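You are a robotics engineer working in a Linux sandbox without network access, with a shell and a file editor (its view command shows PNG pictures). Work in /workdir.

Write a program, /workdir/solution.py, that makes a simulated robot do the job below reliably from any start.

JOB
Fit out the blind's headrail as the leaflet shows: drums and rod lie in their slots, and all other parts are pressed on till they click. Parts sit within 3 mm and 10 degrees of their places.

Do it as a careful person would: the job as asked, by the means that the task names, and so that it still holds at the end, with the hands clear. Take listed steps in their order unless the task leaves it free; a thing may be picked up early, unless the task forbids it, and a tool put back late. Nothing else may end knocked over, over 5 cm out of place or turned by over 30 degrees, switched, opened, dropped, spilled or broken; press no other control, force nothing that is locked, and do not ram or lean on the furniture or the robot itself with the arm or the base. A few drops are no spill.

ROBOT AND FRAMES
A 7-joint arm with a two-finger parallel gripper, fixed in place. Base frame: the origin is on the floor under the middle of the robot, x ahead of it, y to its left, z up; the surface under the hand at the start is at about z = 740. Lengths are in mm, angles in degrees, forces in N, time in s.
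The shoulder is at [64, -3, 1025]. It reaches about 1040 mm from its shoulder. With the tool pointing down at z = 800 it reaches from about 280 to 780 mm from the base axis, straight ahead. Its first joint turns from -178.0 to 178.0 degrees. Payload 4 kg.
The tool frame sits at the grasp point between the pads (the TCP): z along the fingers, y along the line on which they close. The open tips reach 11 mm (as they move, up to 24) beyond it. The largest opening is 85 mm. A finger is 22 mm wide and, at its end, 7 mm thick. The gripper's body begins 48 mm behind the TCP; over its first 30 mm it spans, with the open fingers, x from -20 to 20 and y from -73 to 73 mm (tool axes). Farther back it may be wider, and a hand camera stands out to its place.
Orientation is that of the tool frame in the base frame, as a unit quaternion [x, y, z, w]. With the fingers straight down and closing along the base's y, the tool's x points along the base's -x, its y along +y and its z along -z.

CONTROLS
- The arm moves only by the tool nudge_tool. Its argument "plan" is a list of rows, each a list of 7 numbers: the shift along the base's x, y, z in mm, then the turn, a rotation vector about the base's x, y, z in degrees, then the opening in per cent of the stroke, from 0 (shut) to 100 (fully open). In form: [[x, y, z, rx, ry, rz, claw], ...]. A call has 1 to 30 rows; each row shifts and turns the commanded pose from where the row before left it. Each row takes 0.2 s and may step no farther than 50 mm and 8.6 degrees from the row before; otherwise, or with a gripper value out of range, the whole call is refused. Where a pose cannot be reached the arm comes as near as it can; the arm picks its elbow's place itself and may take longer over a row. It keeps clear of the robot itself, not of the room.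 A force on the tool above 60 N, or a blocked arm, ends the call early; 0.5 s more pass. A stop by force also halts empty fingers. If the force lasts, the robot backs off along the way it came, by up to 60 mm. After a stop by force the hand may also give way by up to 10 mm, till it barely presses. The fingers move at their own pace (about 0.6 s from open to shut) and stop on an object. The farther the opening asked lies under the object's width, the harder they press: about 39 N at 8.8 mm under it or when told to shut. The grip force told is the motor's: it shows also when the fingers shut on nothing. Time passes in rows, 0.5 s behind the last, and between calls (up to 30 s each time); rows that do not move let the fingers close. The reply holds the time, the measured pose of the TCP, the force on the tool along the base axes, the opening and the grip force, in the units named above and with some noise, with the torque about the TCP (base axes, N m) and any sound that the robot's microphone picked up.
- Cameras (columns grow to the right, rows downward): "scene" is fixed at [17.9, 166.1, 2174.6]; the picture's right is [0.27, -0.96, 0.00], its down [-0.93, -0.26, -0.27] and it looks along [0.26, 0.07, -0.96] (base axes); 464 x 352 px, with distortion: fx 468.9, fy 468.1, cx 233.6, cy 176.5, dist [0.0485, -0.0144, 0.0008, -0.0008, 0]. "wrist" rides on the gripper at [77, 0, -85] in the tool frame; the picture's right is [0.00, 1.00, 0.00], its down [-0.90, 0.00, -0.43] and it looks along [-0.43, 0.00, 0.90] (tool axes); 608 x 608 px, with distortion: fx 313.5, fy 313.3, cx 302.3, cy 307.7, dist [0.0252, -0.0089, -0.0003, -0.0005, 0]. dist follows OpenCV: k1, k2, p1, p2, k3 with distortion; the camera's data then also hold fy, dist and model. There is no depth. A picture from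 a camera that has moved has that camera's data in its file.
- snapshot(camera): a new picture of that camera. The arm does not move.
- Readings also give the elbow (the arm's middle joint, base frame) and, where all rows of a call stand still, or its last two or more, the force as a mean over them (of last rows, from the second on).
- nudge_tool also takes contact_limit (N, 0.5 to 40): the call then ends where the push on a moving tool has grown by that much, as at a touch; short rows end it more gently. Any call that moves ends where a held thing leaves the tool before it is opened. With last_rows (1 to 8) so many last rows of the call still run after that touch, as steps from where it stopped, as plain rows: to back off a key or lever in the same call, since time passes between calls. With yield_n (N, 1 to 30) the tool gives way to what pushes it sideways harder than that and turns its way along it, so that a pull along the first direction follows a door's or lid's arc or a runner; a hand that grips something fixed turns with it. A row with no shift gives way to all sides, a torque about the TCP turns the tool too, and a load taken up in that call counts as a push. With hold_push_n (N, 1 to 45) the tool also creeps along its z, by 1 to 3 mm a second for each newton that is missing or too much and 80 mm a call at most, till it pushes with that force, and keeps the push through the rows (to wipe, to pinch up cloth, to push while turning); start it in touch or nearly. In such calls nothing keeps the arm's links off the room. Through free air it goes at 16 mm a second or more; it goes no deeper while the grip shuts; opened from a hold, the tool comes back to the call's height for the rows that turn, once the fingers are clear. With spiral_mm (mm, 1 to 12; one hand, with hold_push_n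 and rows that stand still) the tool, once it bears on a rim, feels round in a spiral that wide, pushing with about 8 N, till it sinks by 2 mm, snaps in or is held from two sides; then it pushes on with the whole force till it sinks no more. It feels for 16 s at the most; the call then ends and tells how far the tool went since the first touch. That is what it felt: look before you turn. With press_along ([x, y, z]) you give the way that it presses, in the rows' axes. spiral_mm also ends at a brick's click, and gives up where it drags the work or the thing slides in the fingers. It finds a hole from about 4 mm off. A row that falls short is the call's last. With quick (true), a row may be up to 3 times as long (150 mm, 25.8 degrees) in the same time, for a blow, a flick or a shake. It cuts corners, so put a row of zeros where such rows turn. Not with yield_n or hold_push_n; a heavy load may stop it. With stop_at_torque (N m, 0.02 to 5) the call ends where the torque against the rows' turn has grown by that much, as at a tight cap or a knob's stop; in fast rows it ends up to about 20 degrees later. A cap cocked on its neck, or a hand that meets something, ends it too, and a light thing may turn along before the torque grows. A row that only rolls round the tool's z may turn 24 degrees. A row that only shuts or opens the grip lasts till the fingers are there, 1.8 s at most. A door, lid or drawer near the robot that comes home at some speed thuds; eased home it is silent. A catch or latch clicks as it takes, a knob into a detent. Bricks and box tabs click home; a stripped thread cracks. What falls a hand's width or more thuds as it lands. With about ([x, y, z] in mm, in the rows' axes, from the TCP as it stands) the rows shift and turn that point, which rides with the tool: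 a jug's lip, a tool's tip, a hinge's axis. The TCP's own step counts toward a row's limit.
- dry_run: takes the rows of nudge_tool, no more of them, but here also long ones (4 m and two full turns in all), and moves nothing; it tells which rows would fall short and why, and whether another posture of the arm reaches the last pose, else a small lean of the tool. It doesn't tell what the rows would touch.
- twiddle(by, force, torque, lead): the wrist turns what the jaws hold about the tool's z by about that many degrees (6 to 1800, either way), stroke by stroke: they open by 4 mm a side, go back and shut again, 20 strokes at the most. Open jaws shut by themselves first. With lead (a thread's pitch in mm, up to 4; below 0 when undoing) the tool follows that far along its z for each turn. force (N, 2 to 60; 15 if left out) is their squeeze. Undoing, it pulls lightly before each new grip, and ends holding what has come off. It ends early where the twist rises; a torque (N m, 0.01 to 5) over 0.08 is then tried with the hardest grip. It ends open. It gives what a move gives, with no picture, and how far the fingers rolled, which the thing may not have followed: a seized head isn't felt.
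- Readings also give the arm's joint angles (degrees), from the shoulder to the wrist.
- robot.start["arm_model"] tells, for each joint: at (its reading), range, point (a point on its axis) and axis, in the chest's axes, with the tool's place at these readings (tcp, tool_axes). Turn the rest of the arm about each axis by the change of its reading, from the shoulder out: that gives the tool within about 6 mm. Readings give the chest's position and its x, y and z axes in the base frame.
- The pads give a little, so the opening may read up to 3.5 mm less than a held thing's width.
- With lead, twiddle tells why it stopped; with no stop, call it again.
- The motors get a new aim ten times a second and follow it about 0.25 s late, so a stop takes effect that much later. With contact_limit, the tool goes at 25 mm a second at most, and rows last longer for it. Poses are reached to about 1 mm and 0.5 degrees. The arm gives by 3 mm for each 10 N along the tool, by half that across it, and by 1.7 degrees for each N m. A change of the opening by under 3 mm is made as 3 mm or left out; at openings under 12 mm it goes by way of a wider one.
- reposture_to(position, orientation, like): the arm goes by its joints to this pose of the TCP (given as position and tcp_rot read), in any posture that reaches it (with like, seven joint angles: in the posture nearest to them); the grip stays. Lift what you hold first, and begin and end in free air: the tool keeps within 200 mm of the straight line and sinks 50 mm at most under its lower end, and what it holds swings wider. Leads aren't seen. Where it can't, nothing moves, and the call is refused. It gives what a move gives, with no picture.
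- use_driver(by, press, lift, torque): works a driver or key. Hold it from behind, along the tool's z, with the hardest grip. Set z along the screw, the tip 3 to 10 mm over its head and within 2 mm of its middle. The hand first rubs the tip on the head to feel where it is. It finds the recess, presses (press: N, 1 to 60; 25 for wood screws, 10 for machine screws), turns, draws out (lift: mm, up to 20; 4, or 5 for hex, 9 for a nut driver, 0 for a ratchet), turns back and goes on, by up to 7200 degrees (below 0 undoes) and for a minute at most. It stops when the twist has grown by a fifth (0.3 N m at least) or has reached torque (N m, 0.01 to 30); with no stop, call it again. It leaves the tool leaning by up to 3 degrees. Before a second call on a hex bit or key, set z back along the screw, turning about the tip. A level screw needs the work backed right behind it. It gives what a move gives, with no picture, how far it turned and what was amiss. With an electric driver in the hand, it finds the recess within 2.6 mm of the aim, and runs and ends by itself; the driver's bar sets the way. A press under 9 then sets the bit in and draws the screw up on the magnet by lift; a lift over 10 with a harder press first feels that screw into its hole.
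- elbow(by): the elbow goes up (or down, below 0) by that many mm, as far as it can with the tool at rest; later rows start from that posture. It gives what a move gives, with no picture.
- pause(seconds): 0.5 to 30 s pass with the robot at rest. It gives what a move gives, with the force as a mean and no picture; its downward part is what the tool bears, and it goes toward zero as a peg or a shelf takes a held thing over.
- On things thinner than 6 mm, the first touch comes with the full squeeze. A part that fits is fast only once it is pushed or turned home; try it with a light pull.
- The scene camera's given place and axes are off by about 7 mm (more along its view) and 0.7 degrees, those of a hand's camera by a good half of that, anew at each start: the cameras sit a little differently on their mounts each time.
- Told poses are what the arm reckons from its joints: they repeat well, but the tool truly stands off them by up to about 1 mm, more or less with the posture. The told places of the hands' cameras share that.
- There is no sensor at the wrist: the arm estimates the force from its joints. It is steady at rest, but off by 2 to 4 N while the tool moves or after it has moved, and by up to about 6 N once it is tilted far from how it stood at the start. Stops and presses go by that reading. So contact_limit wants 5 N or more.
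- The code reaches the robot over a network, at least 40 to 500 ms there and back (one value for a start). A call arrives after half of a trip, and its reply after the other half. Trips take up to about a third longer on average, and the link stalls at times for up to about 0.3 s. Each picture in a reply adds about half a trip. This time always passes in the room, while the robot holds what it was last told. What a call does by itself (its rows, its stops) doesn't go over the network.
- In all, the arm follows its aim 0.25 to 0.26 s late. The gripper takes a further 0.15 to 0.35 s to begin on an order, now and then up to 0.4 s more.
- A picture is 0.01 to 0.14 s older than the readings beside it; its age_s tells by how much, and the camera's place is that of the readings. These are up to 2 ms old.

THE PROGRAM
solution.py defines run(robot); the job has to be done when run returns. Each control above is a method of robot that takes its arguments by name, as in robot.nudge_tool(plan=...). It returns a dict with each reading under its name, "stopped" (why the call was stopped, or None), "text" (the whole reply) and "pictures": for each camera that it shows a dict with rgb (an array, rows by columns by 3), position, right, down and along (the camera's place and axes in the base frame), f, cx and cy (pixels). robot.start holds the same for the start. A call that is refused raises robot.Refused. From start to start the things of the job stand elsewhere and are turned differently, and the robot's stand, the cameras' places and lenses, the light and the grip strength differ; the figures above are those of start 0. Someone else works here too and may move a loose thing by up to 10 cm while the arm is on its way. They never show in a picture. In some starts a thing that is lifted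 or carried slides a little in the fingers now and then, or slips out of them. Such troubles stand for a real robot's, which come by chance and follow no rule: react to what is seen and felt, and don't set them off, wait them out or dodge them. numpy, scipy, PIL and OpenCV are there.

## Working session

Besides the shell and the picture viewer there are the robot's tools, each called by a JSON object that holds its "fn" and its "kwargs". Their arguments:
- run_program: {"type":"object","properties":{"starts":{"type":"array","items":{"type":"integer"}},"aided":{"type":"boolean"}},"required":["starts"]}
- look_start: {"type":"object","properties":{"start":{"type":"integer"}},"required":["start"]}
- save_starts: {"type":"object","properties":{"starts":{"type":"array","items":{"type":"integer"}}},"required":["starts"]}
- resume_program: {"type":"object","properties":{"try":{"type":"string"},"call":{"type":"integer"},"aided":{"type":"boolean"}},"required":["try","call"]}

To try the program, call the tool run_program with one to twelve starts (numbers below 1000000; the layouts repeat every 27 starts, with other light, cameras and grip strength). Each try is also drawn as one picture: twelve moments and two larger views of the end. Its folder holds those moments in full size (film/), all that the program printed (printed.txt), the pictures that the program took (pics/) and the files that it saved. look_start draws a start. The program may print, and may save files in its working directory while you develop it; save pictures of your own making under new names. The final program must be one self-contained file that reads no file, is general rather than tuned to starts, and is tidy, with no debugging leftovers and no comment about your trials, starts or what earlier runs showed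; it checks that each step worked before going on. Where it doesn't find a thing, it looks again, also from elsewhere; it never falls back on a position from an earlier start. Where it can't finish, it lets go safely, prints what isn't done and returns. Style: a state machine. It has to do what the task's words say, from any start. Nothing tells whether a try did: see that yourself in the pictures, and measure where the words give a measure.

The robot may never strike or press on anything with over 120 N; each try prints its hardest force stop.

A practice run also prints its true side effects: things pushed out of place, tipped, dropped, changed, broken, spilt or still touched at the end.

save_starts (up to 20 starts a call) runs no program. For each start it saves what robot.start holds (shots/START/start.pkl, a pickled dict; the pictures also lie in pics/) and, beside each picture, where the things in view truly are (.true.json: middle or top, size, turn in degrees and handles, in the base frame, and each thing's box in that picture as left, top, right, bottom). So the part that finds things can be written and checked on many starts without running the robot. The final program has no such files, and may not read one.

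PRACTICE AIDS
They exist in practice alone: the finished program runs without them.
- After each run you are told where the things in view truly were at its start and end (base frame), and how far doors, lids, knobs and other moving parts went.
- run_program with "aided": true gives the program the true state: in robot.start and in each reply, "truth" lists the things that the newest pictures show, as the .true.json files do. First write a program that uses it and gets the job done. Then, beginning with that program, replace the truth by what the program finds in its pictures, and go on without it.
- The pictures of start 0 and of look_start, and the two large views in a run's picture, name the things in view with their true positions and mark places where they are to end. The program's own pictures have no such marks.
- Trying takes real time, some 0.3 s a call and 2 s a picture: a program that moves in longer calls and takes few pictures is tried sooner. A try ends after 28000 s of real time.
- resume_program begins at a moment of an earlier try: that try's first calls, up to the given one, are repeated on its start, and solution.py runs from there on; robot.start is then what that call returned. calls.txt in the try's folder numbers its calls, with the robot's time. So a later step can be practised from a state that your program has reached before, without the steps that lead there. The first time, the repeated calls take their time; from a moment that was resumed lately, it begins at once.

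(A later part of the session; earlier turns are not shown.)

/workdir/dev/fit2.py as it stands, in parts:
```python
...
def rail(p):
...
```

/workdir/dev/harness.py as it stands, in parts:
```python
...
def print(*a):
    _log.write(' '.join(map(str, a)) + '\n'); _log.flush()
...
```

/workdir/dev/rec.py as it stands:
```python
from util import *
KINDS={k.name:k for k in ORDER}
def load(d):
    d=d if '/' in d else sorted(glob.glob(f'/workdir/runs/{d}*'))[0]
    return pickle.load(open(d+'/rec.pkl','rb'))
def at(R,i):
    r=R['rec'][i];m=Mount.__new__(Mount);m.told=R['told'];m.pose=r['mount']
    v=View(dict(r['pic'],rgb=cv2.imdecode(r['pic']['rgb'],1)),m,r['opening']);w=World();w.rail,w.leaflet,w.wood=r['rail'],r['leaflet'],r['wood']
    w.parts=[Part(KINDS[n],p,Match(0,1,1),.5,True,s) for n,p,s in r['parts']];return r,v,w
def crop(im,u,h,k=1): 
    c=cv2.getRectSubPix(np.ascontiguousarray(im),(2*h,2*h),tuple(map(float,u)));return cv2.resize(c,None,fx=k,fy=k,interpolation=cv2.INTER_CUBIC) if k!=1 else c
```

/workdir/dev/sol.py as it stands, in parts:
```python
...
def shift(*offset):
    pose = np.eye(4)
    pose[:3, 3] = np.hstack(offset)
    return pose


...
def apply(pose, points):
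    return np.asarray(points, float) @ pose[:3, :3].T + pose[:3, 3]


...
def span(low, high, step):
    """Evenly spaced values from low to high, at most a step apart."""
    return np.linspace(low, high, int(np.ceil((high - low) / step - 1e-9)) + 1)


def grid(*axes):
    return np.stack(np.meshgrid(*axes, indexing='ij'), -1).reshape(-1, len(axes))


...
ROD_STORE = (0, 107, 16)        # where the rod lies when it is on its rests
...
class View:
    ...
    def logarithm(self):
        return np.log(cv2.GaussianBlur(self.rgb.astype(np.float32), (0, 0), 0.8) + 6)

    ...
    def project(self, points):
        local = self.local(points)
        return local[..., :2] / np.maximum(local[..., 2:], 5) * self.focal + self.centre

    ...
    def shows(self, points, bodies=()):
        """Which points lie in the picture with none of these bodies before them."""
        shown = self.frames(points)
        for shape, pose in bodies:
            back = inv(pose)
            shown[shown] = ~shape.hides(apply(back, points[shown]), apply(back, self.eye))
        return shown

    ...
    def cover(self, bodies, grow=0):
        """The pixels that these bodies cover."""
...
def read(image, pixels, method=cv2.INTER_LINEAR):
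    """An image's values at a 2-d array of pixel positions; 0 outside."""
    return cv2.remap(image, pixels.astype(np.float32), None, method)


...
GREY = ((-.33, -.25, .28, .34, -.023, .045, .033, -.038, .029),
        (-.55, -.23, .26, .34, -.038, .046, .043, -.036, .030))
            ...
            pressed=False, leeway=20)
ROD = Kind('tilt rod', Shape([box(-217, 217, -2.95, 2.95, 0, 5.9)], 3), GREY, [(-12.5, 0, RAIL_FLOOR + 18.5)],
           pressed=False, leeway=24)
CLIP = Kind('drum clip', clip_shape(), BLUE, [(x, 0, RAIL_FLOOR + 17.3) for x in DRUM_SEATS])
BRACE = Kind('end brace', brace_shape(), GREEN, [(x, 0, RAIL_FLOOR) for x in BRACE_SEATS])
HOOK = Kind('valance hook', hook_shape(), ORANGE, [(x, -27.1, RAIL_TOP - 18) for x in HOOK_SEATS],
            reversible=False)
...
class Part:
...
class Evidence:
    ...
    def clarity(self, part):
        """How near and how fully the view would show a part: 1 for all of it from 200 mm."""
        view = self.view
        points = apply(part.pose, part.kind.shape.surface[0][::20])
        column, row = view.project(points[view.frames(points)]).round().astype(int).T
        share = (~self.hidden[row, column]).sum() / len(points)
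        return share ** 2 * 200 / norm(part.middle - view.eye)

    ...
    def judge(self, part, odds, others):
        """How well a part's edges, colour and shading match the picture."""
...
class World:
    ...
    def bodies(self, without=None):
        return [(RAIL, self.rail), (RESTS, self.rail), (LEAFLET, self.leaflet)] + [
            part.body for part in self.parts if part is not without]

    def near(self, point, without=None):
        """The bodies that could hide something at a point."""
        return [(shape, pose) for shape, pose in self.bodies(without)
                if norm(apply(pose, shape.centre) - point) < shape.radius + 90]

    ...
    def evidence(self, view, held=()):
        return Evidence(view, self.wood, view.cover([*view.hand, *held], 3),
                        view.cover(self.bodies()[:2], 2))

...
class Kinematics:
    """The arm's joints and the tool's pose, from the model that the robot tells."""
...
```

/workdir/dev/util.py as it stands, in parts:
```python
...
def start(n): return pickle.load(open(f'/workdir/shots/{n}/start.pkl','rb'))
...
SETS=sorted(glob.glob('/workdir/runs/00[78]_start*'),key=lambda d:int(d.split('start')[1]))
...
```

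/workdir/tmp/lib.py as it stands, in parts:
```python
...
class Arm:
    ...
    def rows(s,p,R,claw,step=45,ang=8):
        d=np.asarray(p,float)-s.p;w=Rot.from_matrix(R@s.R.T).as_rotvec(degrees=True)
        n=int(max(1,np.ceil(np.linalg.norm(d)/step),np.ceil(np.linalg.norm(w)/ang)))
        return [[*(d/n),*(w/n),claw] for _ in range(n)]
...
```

View /workdir/tmp/a.png

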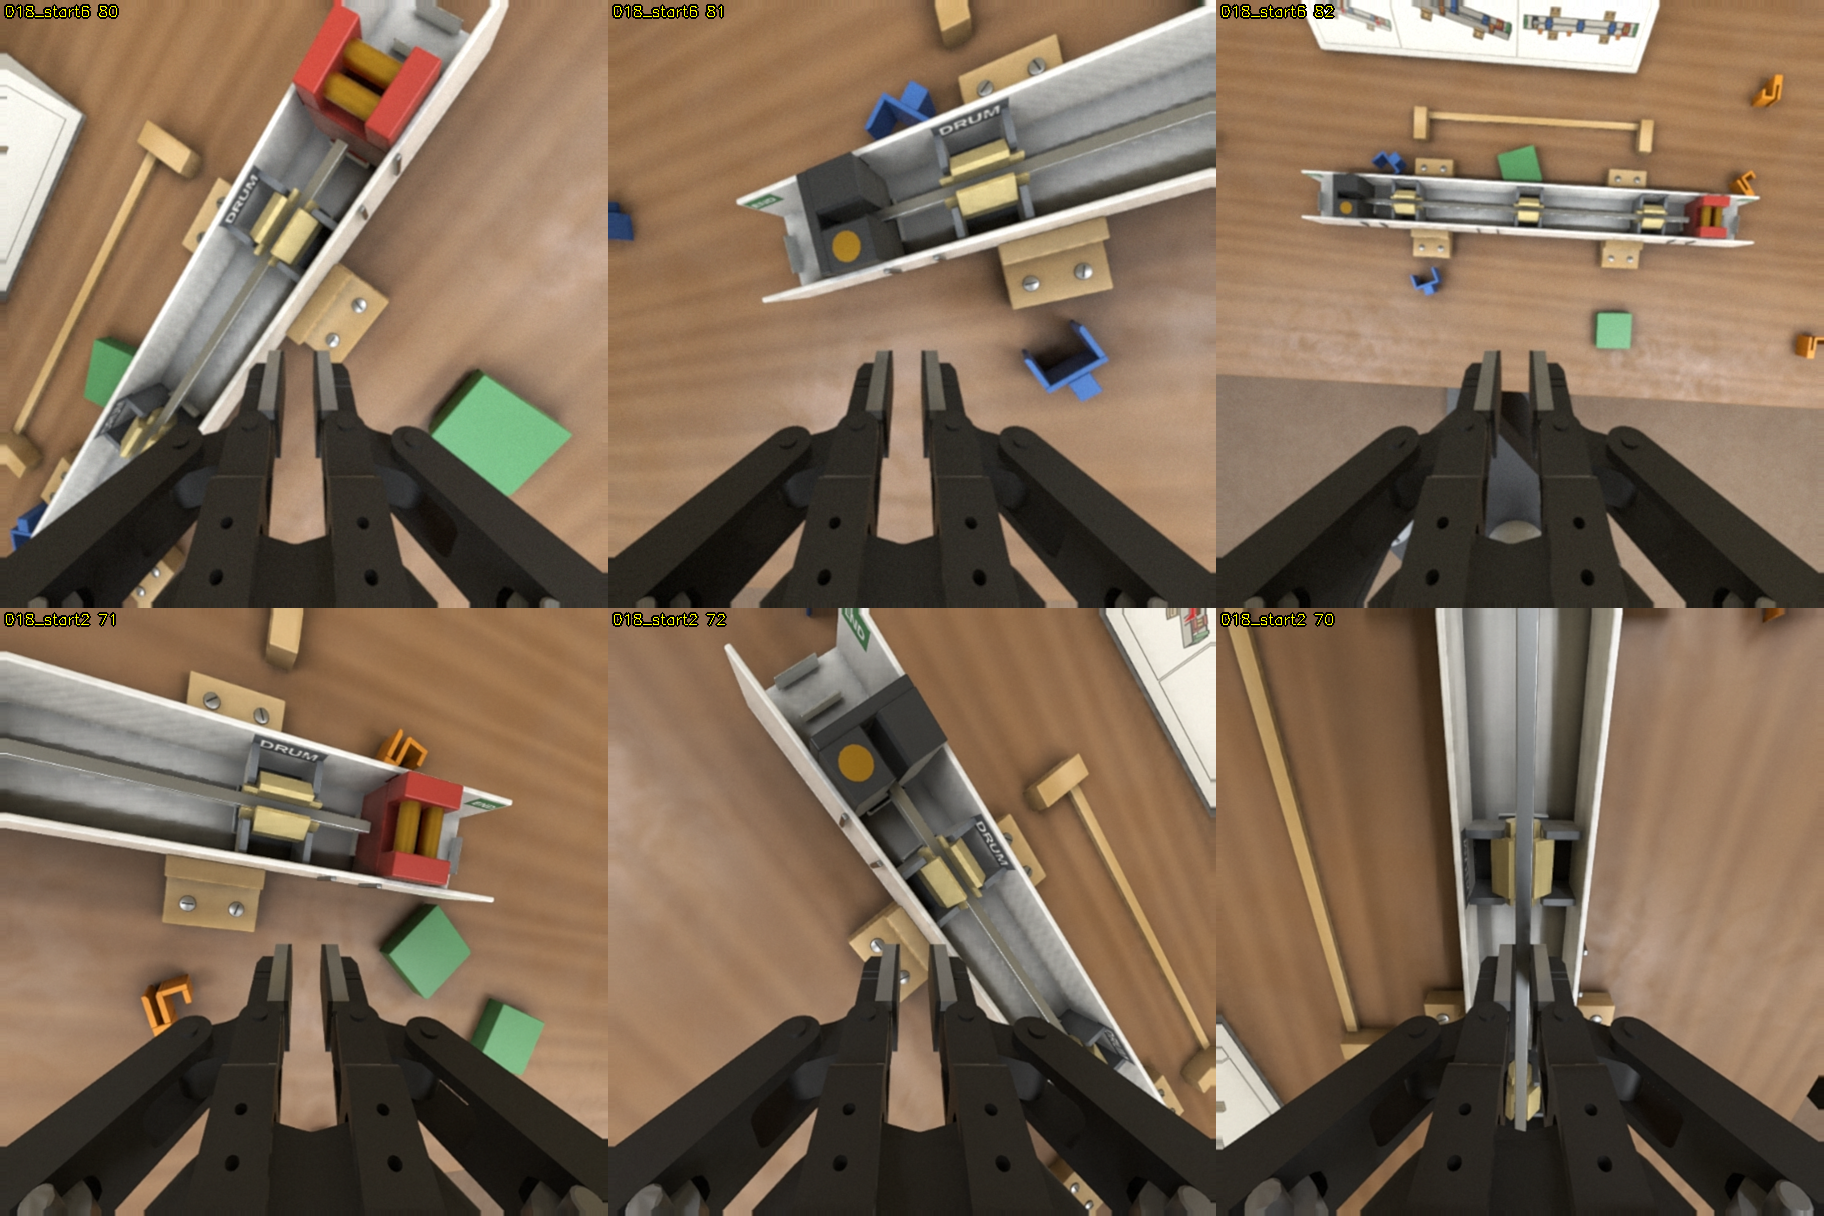

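```bash
cd /workdir/dev && cat t10.py | head -40; python3 - <<'E'
from rec import *
for run in ('016_start0','018_start1','018_start2','018_start3','018_start6'):
    R=load(run);rows=[]
    for i,r in enumerate(R['rec']):
        if r['wood'] is None or (r['kind'] in('tilt rod','drum clip','end brace','valance hook') and r['state']!='examine'): continue
        if r['kind'] in ('drum clip','end brace','valance hook'): break
        if i>82: break
        r,v,w=at(R,i);T=w.rail@shift(ROD_STORE)
        P=apply(T,grid(span(-200,200,5),[0],[5.9]));P=P[v.shows(P,w.bodies()[:1]+v.hand)]
        if len(P)<20: continue
        c=read(v.logarithm,v.project(P)[None])[0]-w.wood
        f=read(v.logarithm,v.project(P-14*T[:3,1])[None])[0]-w.wood
        rows.append([i,len(P),norm(P.mean(0)-v.eye),*np.percentile(c.mean(1),[10,90]),*np.percentile(c[:,2]-c[:,0],[10,50,90]),*np.percentile(f[:,2]-f[:,0],[10,50,90])])
    print(run,w.wood);print(np.array(rows)[::3])
E
```

```text
from util import *
LAB=pickle.load(open('/workdir/tmp/labels.pkl','rb'))
for d in SETS[int(sys.argv[1])::int(sys.argv[2])]:
    D=dataset(d);w=World();w.rail,w.leaflet=D['rail'],D['leaflet'];V=D['views'][1:9];w.learn_wood(V)
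    t=time.time();cnt=[0];orig=Evidence.identify
    def idf(s,*a): cnt[0]+=1;return orig(s,*a)
    Evidence.identify=idf
    for v in V: w.observe(v)
    Evidence.identify=orig
    out=[];used=set()
    for l in LAB[D['n']]:
        k=next(k for k in SMALL if k.name==l['name']);c=apply(l['pose'],k.shape.centre)
        m=[p for p in w.parts if norm(p.middle-c)<15]
        if not m: out.append(('MISSING',k.name,apply(inv(w.rail),c).round()));continue
        p=min(m,key=lambda p:norm(p.middle-c));used.add(p)
        e=min(norm(difference(p.pose@S,l['pose'])[3:]) for S in k.symmetries)
        if p.kind is not k or norm(p.middle-c)>3 or (e>6 and k is not BRACE) or not p.match.good: out.append((k.name,p.kind.name,round(norm(p.middle-c),1),round(e),round(p.clarity,2),round(p.match.edges,2),round(p.match.colour,2)))
    for p in w.parts:
        if p not in used: out.append(('EXTRA',p.kind.name,apply(inv(w.rail),p.middle).round(),round(p.clarity,2),round(p.match.edges,2),round(p.match.colour,2)))
    print(D['n'],len(w.parts),'ident',cnt[0],'t',round(time.time()-t),'min edges',round(min(p.match.edges for p in used),2),'col',round(min(p.match.colour for p in used),2))
    for o in out: print('   ',*o)
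    sys.stdout.flush()
016_start0 [5.08 4.84 4.57]
[[ 11.    38.   188.54  -0.03   0.02   0.36   0.37   0.38  -0.09  -0.05  -0.02]
 [ 14.    42.   220.86   0.5    0.74   0.51   0.51   0.54   0.06   0.15   0.24]
 [ 17.    51.   163.03   0.06   0.11   0.38   0.39   0.4   -0.09  -0.02   0.02]
 [ 22.    35.   168.07   0.04   0.08   0.38   0.39   0.4   -0.04  -0.01   0.02]
 [ 31.    22.   180.02  -0.02   0.04   0.38   0.38   0.39  -0.1   -0.05   0.02]
 [ 39.    39.   322.16   0.03   0.14   0.23   0.26   0.4   -0.17  -0.13  -0.1 ]
 [ 44.    21.   181.51  -0.02   0.02   0.38   0.39   0.4   -0.07  -0.02   0.01]
 [ 47.    22.   182.72  -0.06  -0.03   0.37   0.39   0.39  -0.07  -0.02   0.  ]
 [ 57.    36.   174.34  -0.01   0.04   0.38   0.39   0.4   -0.05  -0.02  -0.  ]
 [ 67.    36.   166.19   0.04   0.08   0.35   0.35   0.36  -0.09  -0.06  -0.02]
 [ 70.    51.   253.14   0.46   0.73   0.5    0.51   0.53   0.04   0.15   0.21]
 [ 77.    47.   151.05  -0.06  -0.     0.38   0.39   0.39  -0.08  -0.02   0.01]]
018_start1 [5.09 4.85 4.56]
[[ 13.    38.   185.88   0.07   0.17   0.38   0.38   0.39  -0.09  -0.04  -0.  ]
 [ 18.    56.   178.75   0.03   0.15   0.38   0.39   0.4   -0.1   -0.01   0.02]
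 [ 22.    37.   185.53   0.01   0.09   0.38   0.39   0.39  -0.04  -0.01   0.04]
 [ 27.    44.   329.56   0.06   0.22   0.17   0.31   0.38  -0.1   -0.05   0.01]
 [ 32.    21.   178.51   0.09   0.2    0.37   0.37   0.37  -0.1   -0.05   0.02]
 [ 41.    28.   354.59   0.05   0.12   0.28   0.35   0.41  -0.16  -0.12  -0.07]
 [ 49.    20.   302.35  -1.26   0.22  -0.51   0.4    0.42  -0.3   -0.1   -0.08]
 [ 61.    34.   160.38  -0.01   0.08   0.34   0.35   0.36  -0.1   -0.07  -0.03]
 [ 64.    21.   242.47   0.12   0.16   0.35   0.37   0.38  -0.1   -0.09  -0.04]
 [ 71.    49.   158.45  -0.02   0.09   0.35   0.36   0.36  -0.12  -0.04  -0.02]
 [ 76.    24.   243.3    0.14   0.22   0.36   0.4    0.41  -0.15  -0.12  -0.01]
 [ 79.    43.   231.97   0.24   0.61   0.52   0.53   0.54   0.03   0.11   0.23]]
018_start2 [5.04 4.81 4.55]
[[ 11.    34.   172.06  -0.02   0.11   0.42   0.43   0.44  -0.02   0.02   0.05]
 [ 18.    57.   183.61  -0.01   0.06   0.37   0.38   0.39  -0.14  -0.03   0.  ]
 [ 23.    38.   189.72   0.     0.07   0.37   0.38   0.39  -0.05  -0.03   0.01]
 [ 28.    81.   479.44  -0.16   0.04   0.08   0.15   0.2   -0.16  -0.13  -0.09]
 [ 33.    22.   185.29   0.01   0.09   0.35   0.36   0.36  -0.13  -0.05   0.01]
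 [ 37.    71.   466.88   0.     0.11   0.04   0.08   0.15  -0.14  -0.12  -0.08]
 [ 42.    22.   183.13   0.02   0.09   0.36   0.37   0.38  -0.12  -0.02   0.  ]
 [ 45.    22.   182.89  -0.07  -0.     0.35   0.37   0.38  -0.14  -0.02   0.01]
 [ 48.    22.   183.55  -0.06   0.02   0.36   0.37   0.38  -0.13  -0.03  -0.  ]
 [ 57.    60.   186.45  -0.07  -0.03   0.31   0.33   0.34  -0.16  -0.08  -0.05]
 [ 62.    36.   175.11  -0.04   0.03   0.36   0.38   0.38  -0.05  -0.02   0.01]
 [ 65.    81.   419.94   0.06   0.13   0.35   0.36   0.38  -0.12  -0.06  -0.03]]
018_start3 [4.96 4.68 4.38]
[[  7.    48.   189.05   0.05   0.19   0.35   0.37   0.39  -0.13  -0.02   0.01]
 [ 14.    35.   177.68  -0.03   0.02   0.34   0.35   0.36  -0.11  -0.08  -0.02]
 [ 19.    52.   168.17   0.05   0.12   0.37   0.38   0.39  -0.11  -0.02  -0.  ]
 [ 24.    36.   172.57  -0.02   0.06   0.38   0.39   0.41  -0.05  -0.02   0.02]
 [ 33.    66.   372.14   0.2    0.32   0.28   0.4    0.42  -0.07  -0.03   0.05]
 [ 43.    45.   278.81   0.29   0.66   0.51   0.54   0.55   0.02   0.06   0.11]
 [ 55.    54.   282.69   0.41   0.79   0.54   0.55   0.56   0.04   0.1    0.14]
 [ 65.    69.   296.92   0.24   0.76   0.51   0.53   0.55   0.03   0.1    0.24]
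 [ 68.    69.   326.3   -0.02   0.04   0.25   0.27   0.3   -0.14  -0.1   -0.06]
 [ 78.    81.   317.06   0.41   0.79   0.48   0.54   0.55   0.04   0.09   0.18]]
018_start6 [5.12 4.89 4.62]
[[ 11.    39.   189.16   0.03   0.09   0.42   0.43   0.45  -0.     0.03   0.06]
 [ 16.    58.   183.16  -0.01   0.07   0.43   0.44   0.45  -0.04   0.02   0.07]
 [ 19.    29.   278.86   0.37   0.68   0.49   0.51   0.55   0.07   0.15   0.21]
 [ 23.    31.   153.2   -0.04   0.07   0.47   0.48   0.5    0.03   0.05   0.11]
 [ 33.    21.   307.47  -0.03   0.03   0.33   0.34   0.35  -0.16  -0.04   0.  ]
 [ 36.    25.   195.1   -0.02   0.04   0.42   0.42   0.43  -0.06   0.03   0.08]
 [ 43.    25.   202.51   0.05   0.1    0.41   0.44   0.45  -0.03   0.04   0.06]
 [ 48.    39.   184.31   0.03   0.09   0.42   0.43   0.44  -0.01   0.02   0.07]
 [ 53.    54.   171.79   0.04   0.1    0.42   0.43   0.44  -0.04   0.02   0.06]
 [ 58.    36.   175.54   0.08   0.16   0.41   0.43   0.44  -0.     0.04   0.07]
 [ 61.    38.   185.41   0.03   0.09   0.39   0.4    0.41  -0.03   0.01   0.05]
 [ 64.    46.   232.86   0.21   0.5    0.54   0.56   0.58   0.07   0.11   0.2 ]
 [ 74.    54.   290.03   0.33   0.63   0.54   0.56   0.57   0.07   0.11   0.21]]
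```

```bash
cd /workdir/dev && cat > t26.py <<'E'
from rec import *
# phantoms: known loose parts with no true part near
for d in sorted(glob.glob('/workdir/runs/'+sys.argv[1]+'*')):
    if not os.path.exists(d+'/rec.pkl'): continue
    R=load(d);seen=[];tr=[]
    for i,r in enumerate(R['rec']): tr+=[(t['name'],np.array(t['centre'])) for t in r['truth'] or []]
    tr={(n,tuple(c)) for n,c in tr}
    for i,r in enumerate(R['rec']):
        for n,p,s in r['parts']:
            c=apply(p,KINDS[n].shape.centre)
            if s is None and not any(m==n and norm(c-q)<12 for m,q in tr) and not any(m==n and norm(c-q)<5 for m,q in seen):
                seen.append((n,c));last=max(j for j,q in enumerate(R['rec']) if any(m==n and norm(apply(pp,KINDS[n].shape.centre)-c)<5 for m,pp,_ in q['parts']))
                print(os.path.basename(d),'pics',i-1,last,R['rec'][i-1]['state'],n,'rail',apply(inv(r['rail']),c).round(),'r %.0f'%norm(c[:2]))
E
python3 t26.py '01[678]'
```

```text
016_start0 pics 42 49 approach drum cradle rail [  23. -269.   18.] r 315
016_start0 pics 50 55 approach tilt gear rail [  13. -309.   25.] r 275
016_start0 pics 50 162 approach tilt gear rail [-109. -270.   23.] r 276
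016_start0 pics 50 52 approach drum cradle rail [  21. -276.   16.] r 308
016_start0 pics 51 72 carry tilt gear rail [-196.  -22.   15.] r 527
016_start0 pics 53 74 carry tilt gear rail [-152. -279.   25.] r 267
016_start0 pics 58 59 carry ladder drum rail [  52. -217.   14.] r 374
016_start0 pics 58 59 carry ladder drum rail [  31. -220.   14.] r 362
016_start0 pics 60 80 examine tilt gear rail [  45. -269.   25.] r 326
016_start0 pics 60 80 examine tilt gear rail [  36. -301.   16.] r 294
016_start0 pics 72 73 carry drum cradle rail [-201.   41.   15.] r 590
016_start0 pics 79 83 approach drum cradle rail [  -5. -269.   18.] r 302
016_start0 pics 102 103 approach tilt gear rail [-236.   31.   23.] r 585
016_start0 pics 103 128 carry tilt gear rail [-184.    0.   15.] r 548
016_start0 pics 117 120 approach drum cradle rail [-236.   29.   15.] r 584
016_start0 pics 122 162 carry drum cradle rail [186.   0.  16.] r 630
017_start1 pics 8 87 survey valance hook rail [294. 108.   9.] r 807
017_start1 pics 35 65 carry tilt gear rail [-149. -283.   25.] r 264
017_start1 pics 42 87 examine drum cradle rail [700. 329.  14.] r 1240
017_start1 pics 72 82 examine tilt gear rail [ -47. -381.   25.] r 211
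017_start1 pics 72 87 examine tilt gear rail [-189. -288.   15.] r 257
017_start1 pics 72 74 examine tilt gear rail [ -59. -271.   24.] r 299
017_start1 pics 72 74 examine drum cradle rail [ -68. -308.   15.] r 262
017_start1 pics 76 87 examine drum cradle rail [ -82. -277.   15.] r 285
017_start1 pics 78 80 examine tilt gear rail [-140. -293.   25.] r 255
017_start1 pics 78 79 examine drum cradle rail [ -49. -277.   15.] r 298
017_start2 pics 8 15 survey valance hook rail [230.  49.  11.] r 627
017_start3 pics 6 56 survey tilt rod rail [  1. 108.  32.] r 615
017_start3 pics 6 31 survey tilt gear rail [-252. -269.   24.] r 551
017_start3 pics 48 55 examine drum cradle rail [  20. -256.   25.] r 313
017_start3 pics 49 55 approach tilt gear rail [  74. -276.   25.] r 258
017_start3 pics 50 56 carry valance hook rail [298. -37.  12.] r 409
017_start3 pics 55 56 carry tilt gear rail [  76. -269.   24.] r 261
018_start1 pics 8 136 survey valance hook rail [294. 108.  10.] r 807
018_start1 pics 44 136 recover tilt gear rail [-178. -274.   23.] r 271
018_start1 pics 55 136 carry drum cradle rail [-190.   -5.   15.] r 540
018_start1 pics 64 136 approach tilt gear rail [200.  -2.  15.] r 663
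018_start1 pics 68 74 approach tilt gear rail [  -2. -269.   24.] r 328
018_start1 pics 74 136 approach tilt gear rail [ -83. -278.   23.] r 284
018_start1 pics 81 84 search tilt rod rail [ 80. 104.   9.] r 699
018_start1 pics 86 115 search tilt rod rail [ 28. 104.   6.] r 681
018_start1 pics 90 119 search tilt rod rail [ 34. 110.  28.] r 689
018_start1 pics 94 97 search tilt rod rail [ 97. 107.  19.] r 709
018_start1 pics 107 136 search tilt rod rail [ 96. 106.  14.] r 707
018_start1 pics 120 123 search tilt rod rail [107. 104.   7.] r 709
018_start1 pics 125 128 search tilt rod rail [ 17. 110.  30.] r 684
018_start1 pics 129 132 search tilt rod rail [ 27. 109.  24.] r 686
018_start2 pics 8 135 survey valance hook rail [230.  49.  11.] r 627
018_start2 pics 30 37 examine tilt gear rail [-274. -283.   25.] r 287
018_start2 pics 60 83 examine tilt gear rail [ 108. -273.   26.] r 291
018_start2 pics 79 84 carry tilt gear rail [-185.   -0.   16.] r 506
018_start2 pics 82 83 examine tilt gear rail [-285. -320.   25.] r 269
018_start2 pics 82 83 examine tilt gear rail [-275. -278.   16.] r 291
018_start2 pics 87 163 approach tilt gear rail [-275. -292.   25.] r 282
018_start2 pics 101 106 approach drum cradle rail [182.   4.  16.] r 564
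018_start2 pics 104 106 examine drum cradle rail [ 138. -272.   18.] r 313
018_start2 pics 107 119 set_down drum cradle rail [170.  29.  18.] r 581
018_start2 pics 108 124 examine tilt gear rail [ 106. -285.   16.] r 281
018_start2 pics 108 124 examine tilt gear rail [  70. -293.   26.] r 252
018_start2 pics 110 123 carry tilt gear rail [-205.  -14.   16.] r 497
018_start2 pics 122 126 examine tilt gear rail [  35. -270.   26.] r 253
018_start2 pics 128 163 carry drum cradle rail [-201.    0.   16.] r 510
018_start2 pics 136 152 carry valance hook rail [ 291. -105.   11.] r 539
018_start2 pics 143 156 approach drum cradle rail [  92. -277.   16.] r 278
018_start2 pics 144 163 carry drum cradle rail [-123.    1.   16.] r 498
018_start2 pics 153 154 carry drum cradle rail [186.  -4.  18.] r 559
018_start2 pics 154 163 carry drum cradle rail [187.  12.  16.] r 573
018_start2 pics 154 157 carry valance hook rail [ 217. -119.   16.] r 480
018_start2 pics 156 163 examine tilt gear rail [ 114. -269.   26.] r 298
018_start2 pics 159 163 line_up valance hook rail [195. -35.  54.] r 537
018_start3 pics 16 47 examine tilt gear rail [  76. -270.   26.] r 261
018_start3 pics 21 28 examine tilt gear rail [  39. -281.   24.] r 282
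018_start3 pics 23 130 carry valance hook rail [284. -29.  11.] r 416
018_start3 pics 30 47 examine tilt gear rail [  50. -276.   26.] r 276
018_start3 pics 31 50 approach tilt gear rail [-391. -349.   16.] r 667
018_start3 pics 52 72 search drum cradle rail [-763. -150.   17.] r 1074
018_start3 pics 66 130 search valance hook rail [284. -37.  11.] r 408
018_start3 pics 73 130 search tilt gear rail [-735. -136.   26.] r 1051
018_start3 pics 74 75 search drum cradle rail [-235.    8.   16.] r 678
018_start3 pics 94 130 search tilt gear rail [-739. -139.   24.] r 1054
018_start3 pics 104 124 search ladder drum rail [-683.  295.   15.] r 1206
018_start3 pics 104 117 search ladder drum rail [-689.  323.   15.] r 1228
018_start6 pics 8 87 survey valance hook rail [292.  53.  10.] r 679
018_start6 pics 25 87 approach tilt gear rail [-709. -283.   25.] r 727
018_start6 pics 25 87 approach drum cradle rail [-694.  -62.   17.] r 820
018_start6 pics 27 87 set_down drum cradle rail [-697. -142.   25.] r 779
018_start6 pics 29 87 approach tilt gear rail [-703. -192.   15.] r 759
018_start6 pics 48 87 carry tilt gear rail [-197.  -22.   15.] r 548
018_start6 pics 71 74 search tilt rod rail [ 19. 119.  58.] r 665
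018_start6 pics 84 87 examine tilt rod rail [ 83. -18.  36.] r 539
```

```bash
cd /workdir/dev && cat > t27.py <<'E'
from rec import *
# stats of new grey finds
out=[]
for d in sorted(glob.glob('/workdir/runs/'+sys.argv[1]+'*'))[int(sys.argv[2])::2]:
    if not os.path.exists(d+'/rec.pkl'): continue
    R=load(d);tr=set()
    for i,r in enumerate(R['rec']): tr|={(t['name'],tuple(t['centre'])) for t in r['truth'] or []}
    for i,r in enumerate(R['rec'][:-1]):
        if r['wood'] is None or r['state'] in('line_up','verify'): continue
        new=[(n,p) for n,p,s in R['rec'][i+1]['parts'] if s is None and KINDS[n].colour is GREY and n!='tilt rod' and not any(m==n and norm(p-q)<1e-6 for m,q,_ in r['parts'])]
        if not new: continue
        r,v,w=at(R,i);held=[(KINDS[r['kind']].shape,v.tool@r['held'])] if r['held'] is not None else []
        ev=w.evidence(v,held)
        for n,p in new:
            part=Part(KINDS[n],p);c=part.middle;real=any(m==n and norm(c-q)<12 for m,q in tr)
            others=[q for q in w.parts if norm(q.middle-c)>12]
            m=ev.judge(part,ev.odds[GREY],[b for b in w.near(c) if norm(apply(b[1],b[0].centre)-c)>12])
            ex=v.cover([q.body for q in others]+w.bodies()[:3],3)
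            ring=v.cover([part.body],9)&~v.cover([part.body],4)&~ex&~ev.hidden
            L=v.logarithm[ring]-w.wood
            woody=((abs(L[:,2]-L[:,0])<0.22)&(L.mean(1)>-1)).mean() if ring.any() else -1
            print('REAL' if real else 'fake',os.path.basename(d),i,n,apply(inv(w.rail),c).round(),'clar %.2f edges %.2f col %.2f shad %.2f woody %.2f'%(ev.clarity(part),m.edges,m.colour,m.shading,woody))
E
export OMP_NUM_THREADS=1; (python3 t27.py '01[678]' 0 > ../tmp/o0.txt & python3 t27.py '01[678]' 1 > ../tmp/o1.txt; wait); cat ../tmp/o[01].txt | grep fake | awk '{print $0}' | sort -k14 | cut -c1-120 | awk '$0 ~ /edges 0.(4[5-9]|[5-9])/'; echo; cat ../tmp/o[01].txt | grep REAL | python3 -c "
import sys,re,numpy as np
A=np.array([[float(x) for x in re.findall(r'(?:clar|edges|col|shad|woody) (\S+)',l)] for l in sys.stdin]);print(len(A));print(np.percentile(A,[0,2,10,50],axis=0).round(2))"; cat ../tmp/o[01].txt | grep -c fake
```

```text
fake 018_start6 25 tilt gear [-709. -283.   25.] clar 0.25 edges 0.52 col 0.33 shad 0.16 woody 0.60
fake 018_start2 30 tilt gear [-274. -283.   25.] clar 0.18 edges 0.69 col 0.34 shad 1.54 woody 0.32
fake 018_start1 60 drum cradle [-189.   -5.   15.] clar 0.84 edges 0.57 col 0.41 shad 0.00 woody 0.00
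fake 018_start2 87 tilt gear [-275. -292.   25.] clar 0.30 edges 0.64 col 0.45 shad 2.38 woody 0.79
fake 018_start3 115 tilt gear [-737. -137.   26.] clar 0.42 edges 0.66 col 0.59 shad 0.00 woody 0.87
fake 018_start3 52 drum cradle [-763. -150.   17.] clar 0.32 edges 0.53 col 0.59 shad 0.21 woody 0.70
fake 018_start2 102 drum cradle [183.   4.  16.] clar 0.85 edges 0.65 col 0.62 shad 0.00 woody -1.00
fake 018_start3 73 tilt gear [-735. -136.   26.] clar 0.44 edges 0.60 col 0.62 shad 0.01 woody 0.88
fake 018_start2 144 drum cradle [-123.    1.   16.] clar 1.08 edges 0.49 col 0.64 shad -0.00 woody -1.00
fake 018_start6 29 tilt gear [-703. -192.   15.] clar 0.15 edges 0.57 col 0.64 shad 0.35 woody 0.79
fake 018_start3 94 tilt gear [-739. -139.   24.] clar 0.40 edges 0.66 col 0.65 shad 0.00 woody 0.85
fake 018_start1 55 drum cradle [-190.   -5.   15.] clar 0.54 edges 0.69 col 0.68 shad -0.01 woody -1.00
fake 016_start0 72 drum cradle [-201.   41.   15.] clar 0.71 edges 0.81 col 0.68 shad -1.11 woody -1.00
fake 018_start1 44 tilt gear [-178. -274.   23.] clar 0.23 edges 0.48 col 0.73 shad 1.19 woody 0.98
fake 018_start3 74 drum cradle [-235.    8.   16.] clar 0.70 edges 0.61 col 0.77 shad -0.04 woody -1.00
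fake 018_start2 153 drum cradle [186.  -4.  18.] clar 0.96 edges 0.60 col 0.78 shad -0.01 woody 1.00
fake 018_start2 154 drum cradle [187.  12.  16.] clar 0.90 edges 0.54 col 0.83 shad -0.00 woody -1.00
fake 016_start0 141 drum cradle [187.   1.  16.] clar 0.87 edges 0.68 col 0.83 shad 0.01 woody 0.00
fake 018_start2 155 drum cradle [187.  12.  16.] clar 0.94 edges 0.58 col 0.84 shad 0.00 woody -1.00
fake 018_start2 158 drum cradle [186.  10.  16.] clar 0.94 edges 0.83 col 0.84 shad 0.05 woody 1.00
fake 018_start6 27 drum cradle [-697. -142.   25.] clar 0.24 edges 0.47 col 0.85 shad 0.35 woody 0.90
fake 018_start2 157 drum cradle [186.  12.  16.] clar 0.94 edges 0.62 col 0.86 shad -0.00 woody -1.00
fake 016_start0 110 tilt gear [-181.   -2.   15.] clar 0.78 edges 0.80 col 0.86 shad -0.03 woody 0.00
fake 018_start2 110 tilt gear [-205.  -14.   16.] clar 0.87 edges 0.48 col 0.88 shad 0.00 woody -1.00
fake 016_start0 103 tilt gear [-184.    0.   15.] clar 0.98 edges 0.67 col 0.89 shad -0.00 woody -1.00
fake 018_start2 131 drum cradle [-199.    0.   16.] clar 0.97 edges 0.54 col 0.89 shad -0.01 woody -1.00
fake 017_start1 72 tilt gear [-189. -288.   15.] clar 0.38 edges 0.54 col 0.89 shad 3.29 woody 0.61
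fake 017_start1 82 tilt gear [-189. -288.   15.] clar 0.38 edges 0.53 col 0.89 shad 3.29 woody 0.61
fake 018_start2 101 drum cradle [182.   4.  16.] clar 0.28 edges 0.59 col 0.90 shad 0.14 woody -1.00
fake 018_start6 48 tilt gear [-197.  -22.   15.] clar 0.61 edges 0.46 col 0.91 shad -0.18 woody -1.00
fake 016_start0 122 drum cradle [186.   0.  16.] clar 0.98 edges 0.57 col 0.93 shad -0.00 woody -1.00
fake 018_start2 79 tilt gear [-185.   -0.   16.] clar 0.97 edges 0.58 col 0.93 shad -0.00 woody -1.00
fake 017_start1 78 tilt gear [-140. -293.   25.] clar 0.16 edges 0.49 col 0.96 shad 0.97 woody 0.77
fake 017_start1 35 tilt gear [-149. -283.   25.] clar 0.17 edges 0.70 col 0.98 shad 1.58 woody 0.96
fake 016_start0 116 tilt gear [-182.   -2.   15.] clar 0.63 edges 0.60 col 1.00 shad -0.48 woody -1.00
fake 017_start3 49 tilt gear [  74. -276.   25.] clar 0.16 edges 0.74 col 0.37 shad 2.18 woody 0.71
fake 017_start3 55 tilt gear [  76. -269.   24.] clar 0.51 edges 0.45 col 0.60 shad 0.22 woody 0.73
fake 017_start3 48 drum cradle [  20. -256.   25.] clar 0.78 edges 0.46 col 0.73 shad 0.00 woody 0.77
fake 017_start1 72 tilt gear [ -59. -271.   24.] clar 0.43 edges 0.58 col 0.74 shad -0.01 woody 0.79
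fake 018_start1 74 tilt gear [ -83. -278.   23.] clar 0.17 edges 0.55 col 0.74 shad 0.00 woody 0.78
fake 016_start0 50 drum cradle [  21. -276.   16.] clar 0.30 edges 0.57 col 0.75 shad 0.47 woody 0.61
fake 018_start2 104 drum cradle [ 138. -272.   18.] clar 0.56 edges 0.53 col 0.80 shad -0.00 woody 0.73
fake 017_start1 72 drum cradle [ -68. -308.   15.] clar 0.24 edges 0.47 col 0.80 shad 0.02 woody 0.42
fake 018_start2 60 tilt gear [ 108. -273.   26.] clar 0.65 edges 0.49 col 0.81 shad -0.01 woody 0.45
fake 018_start3 30 tilt gear [  50. -276.   26.] clar 0.74 edges 0.46 col 0.83 shad -0.04 woody 0.78
fake 018_start3 21 tilt gear [  39. -281.   24.] clar 0.41 edges 0.65 col 0.90 shad -0.06 woody 0.83
fake 018_start2 108 tilt gear [ 106. -285.   16.] clar 0.68 edges 0.46 col 0.91 shad 0.01 woody 0.58

118
[[ 0.    0.03 -0.91 -0.21  0.55]
 [ 0.19  0.07 -0.74 -0.2   0.55]
 [ 0.44  0.65  0.25  0.12  0.61]
 [ 1.08  0.78  0.88  0.88  1.  ]]
76
```

```bash
cd /workdir/dev && python3 - <<'E'
from util import *
LAB=pickle.load(open('/workdir/tmp/labels.pkl','rb'))
for d in SETS:
    D=pickle.load(open(d+'/data.pkl','rb'));n=int(d.split('start')[1]);rail=D['rail']
    P=np.array([l['pose'][:3,3] for l in LAB[n]]);Q=apply(inv(rail),P);S=P-[64,-3,0]
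    h=np.degrees(np.arctan2(S[:,1],S[:,0]));r=norm(S[:,:2],axis=1)
    print(n,'rail',rail[:2,3].round(),'yaw %.0f'%np.degrees(np.arctan2(rail[1,0],rail[0,0])),'head %.0f %.0f'%(h.min(),h.max()),'r %.0f %.0f'%(r.min(),r.max()),'x %.0f %.0f y %.0f %.0f'%(Q[:,0].min(),Q[:,0].max(),Q[:,1].min(),Q[:,1].max()))
E
grep -h REFUSED ../runs/*/log.txt | cut -c1-330 | sort | uniq | head -30
```

```text
0 rail [476. 294.] yaw -45 head 2 84 r 340 740 x -509 356 y -199 192
1 rail [513. 258.] yaw -45 head -2 76 r 340 875 x -423 413 y -212 182
2 rail [495. -80.] yaw -90 head -58 41 r 229 716 x -480 364 y -227 182
5 rail [495. 221.] yaw -90 head -27 58 r 297 879 x -421 462 y -184 295
7 rail [646. -79.] yaw -90 head -39 35 r 419 784 x -435 339 y -212 188
10 rail [477. 294.] yaw -45 head -5 83 r 306 738 x -378 468 y -205 211
13 rail [477. 365.] yaw -45 head 5 82 r 389 758 x -345 333 y -199 149
16 rail [ 293. -549.] yaw -135 head -98 -22 r 384 773 x -417 313 y -196 165
19 rail [442. 399.] yaw -45 head 2 92 r 367 769 x -441 412 y -189 168
20 rail [370. 400.] yaw -45 head 12 87 r 312 812 x -455 494 y -189 176
23 rail [ 494. -129.] yaw -90 head -55 38 r 237 712 x -385 405 y -205 258
25 rail [495. -80.] yaw -90 head -55 35 r 236 796 x -448 462 y -196 161
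    REFUSED reposture_to it found no way there; nothing moved
    REFUSED reposture_to it found no way there; nothing moved [161.3 512.8 894.8] [103.0 34.8 -0.6 113.8 -101.9 -46.6 -1.1] from [100.7 35.0 -1.3 111.1 -97.1 -40.6 -6.4]
    REFUSED reposture_to it found no way there; nothing moved [176.0 466.3 897.0] [105.3 34.6 0.0 116.6 -106.7 -52.7 4.2] from [100.7 35.0 -1.3 111.1 -97.1 -40.6 -6.4]
    REFUSED reposture_to it found no way there; nothing moved [176.0 466.3 897.0] [105.3 34.6 0.0 116.6 -106.7 -52.7 4.2] from [91.0 36.4 -0.2 93.2 -72.7 -2.7 -35.0]
    REFUSED reposture_to it found no way there; nothing moved [176.0 466.3 897.0] [105.3 34.6 0.0 116.6 -106.7 -52.7 4.2] from [97.2 35.5 -1.6 104.9 -89.3 -28.4 -15.6]
    REFUSED reposture_to it found no way there; nothing moved [216.4 558.9 857.4] [74.5 33.6 -0.8 112.9 -70.0 -1.9 -27.9] from [100.7 35.0 -1.4 111.0 -97.1 -40.6 -6.3]
    REFUSED reposture_to it found no way there; nothing moved [241.9 396.6 835.9] [48.3 32.2 -0.1 114.8 -43.0 36.7 -49.5] from [100.7 35.0 -1.4 111.0 -97.1 -40.6 -6.3]
    REFUSED reposture_to it found no way there; nothing moved [272.9 850.4 987.0] [77.5 51.6 0.1 67.4 -82.2 -4.5 -39.3] from [70.0 49.0 -0.5 58.4 -27.6 67.3 -87.5]
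    REFUSED reposture_to it found no way there; nothing moved [272.9 850.4 987.0] [77.5 51.6 0.1 67.4 -82.2 -4.5 -39.3] from [73.4 50.4 -1.0 62.9 -54.5 31.1 -63.6]
    REFUSED reposture_to it found no way there; nothing moved [310.1 489.6 936.1] [42.9 28.1 -0.1 121.2 78.0 -38.0 -8.4] from [58.8 37.6 -0.5 79.8 36.6 42.4 -3.0]
    REFUSED reposture_to it found no way there; nothing moved [311.6 475.6 853.2] [84.8 54.3 0.0 76.1 -136.3 -76.2 8.4] from [77.5 51.6 -0.2 67.5 -80.2 -4.9 -41.5]
    REFUSED reposture_to it found no way there; nothing moved [431.7 252.9 874.1] [56.7 27.4 -0.6 131.7 -84.0 -35.3 -21.1] from [10.4 7.6 -4.4 129.8 -67.9 26.7 -69.4]
    REFUSED reposture_to it found no way there; nothing moved [497.4 501.5 918.5] [65.1 35.2 19.2 102.7 97.1 -2.9 35.6] from [38.6 54.0 10.0 61.0 30.9 42.0 -50.9]
    REFUSED reposture_to it found no way there; nothing moved [497.4 501.5 918.5] [65.1 35.2 19.2 102.7 97.1 -2.9 35.6] from [51.9 44.7 14.6 81.9 65.0 19.8 -8.7]
    REFUSED reposture_to it found no way there; nothing moved [536.5 303.6 853.1] [54.5 37.2 9.4 113.7 -90.6 -23.8 -30.4] from [45.6 28.9 27.3 115.4 -20.1 40.4 -143.3]
    REFUSED reposture_to it found no way there; nothing moved [536.5 303.6 853.1] [54.5 37.2 9.4 113.7 -90.6 -23.8 -30.4] from [50.1 33.1 18.5 114.4 -53.2 8.5 -89.0]
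    REFUSED reposture_to it found no way there; nothing moved [58.0 732.9 969.4] [91.2 36.4 0.3 93.2 -75.0 -2.3 -32.6] from [69.8 39.2 -1.1 58.2 -27.0 71.9 -87.5]
    REFUSED reposture_to it found no way there; nothing moved [766.7 307.7 900.4] [38.1 54.1 8.7 60.6 32.3 42.7 -51.4] from [18.6 67.8 1.1 30.2 -14.7 75.7 -114.4]
```

```bash
cd /workdir/dev && python3 - <<'E'
from util import *
for d in sorted(glob.glob('/workdir/shots/*'),key=lambda d:int(d.split('/')[-1])):
    n=int(d.split('/')[-1]);s=start(n);T=json.load(open(glob.glob(d+'/pics/*scene.true.json')[0]))
    P=np.array([t['centre'] for t in T]);S=P-[64,-3,0];h=np.degrees(np.arctan2(S[:,1],S[:,0]));r=norm(S[:,:2],axis=1)
    print(n,np.round(s['pictures']['scene']['position']),np.round(s['chest position']),'head %.0f %.0f'%(h.min(),h.max()),'r %.0f %.0f'%(r.min(),r.max()), np.round(Kinematics(s).shoulder), 'j1 %.0f'%s['joint angles'][0])
E
```

```text
Traceback (most recent call last):
  File "<stdin>", line 4, in <module>
TypeError: string indices must be integers, not 'str'
```

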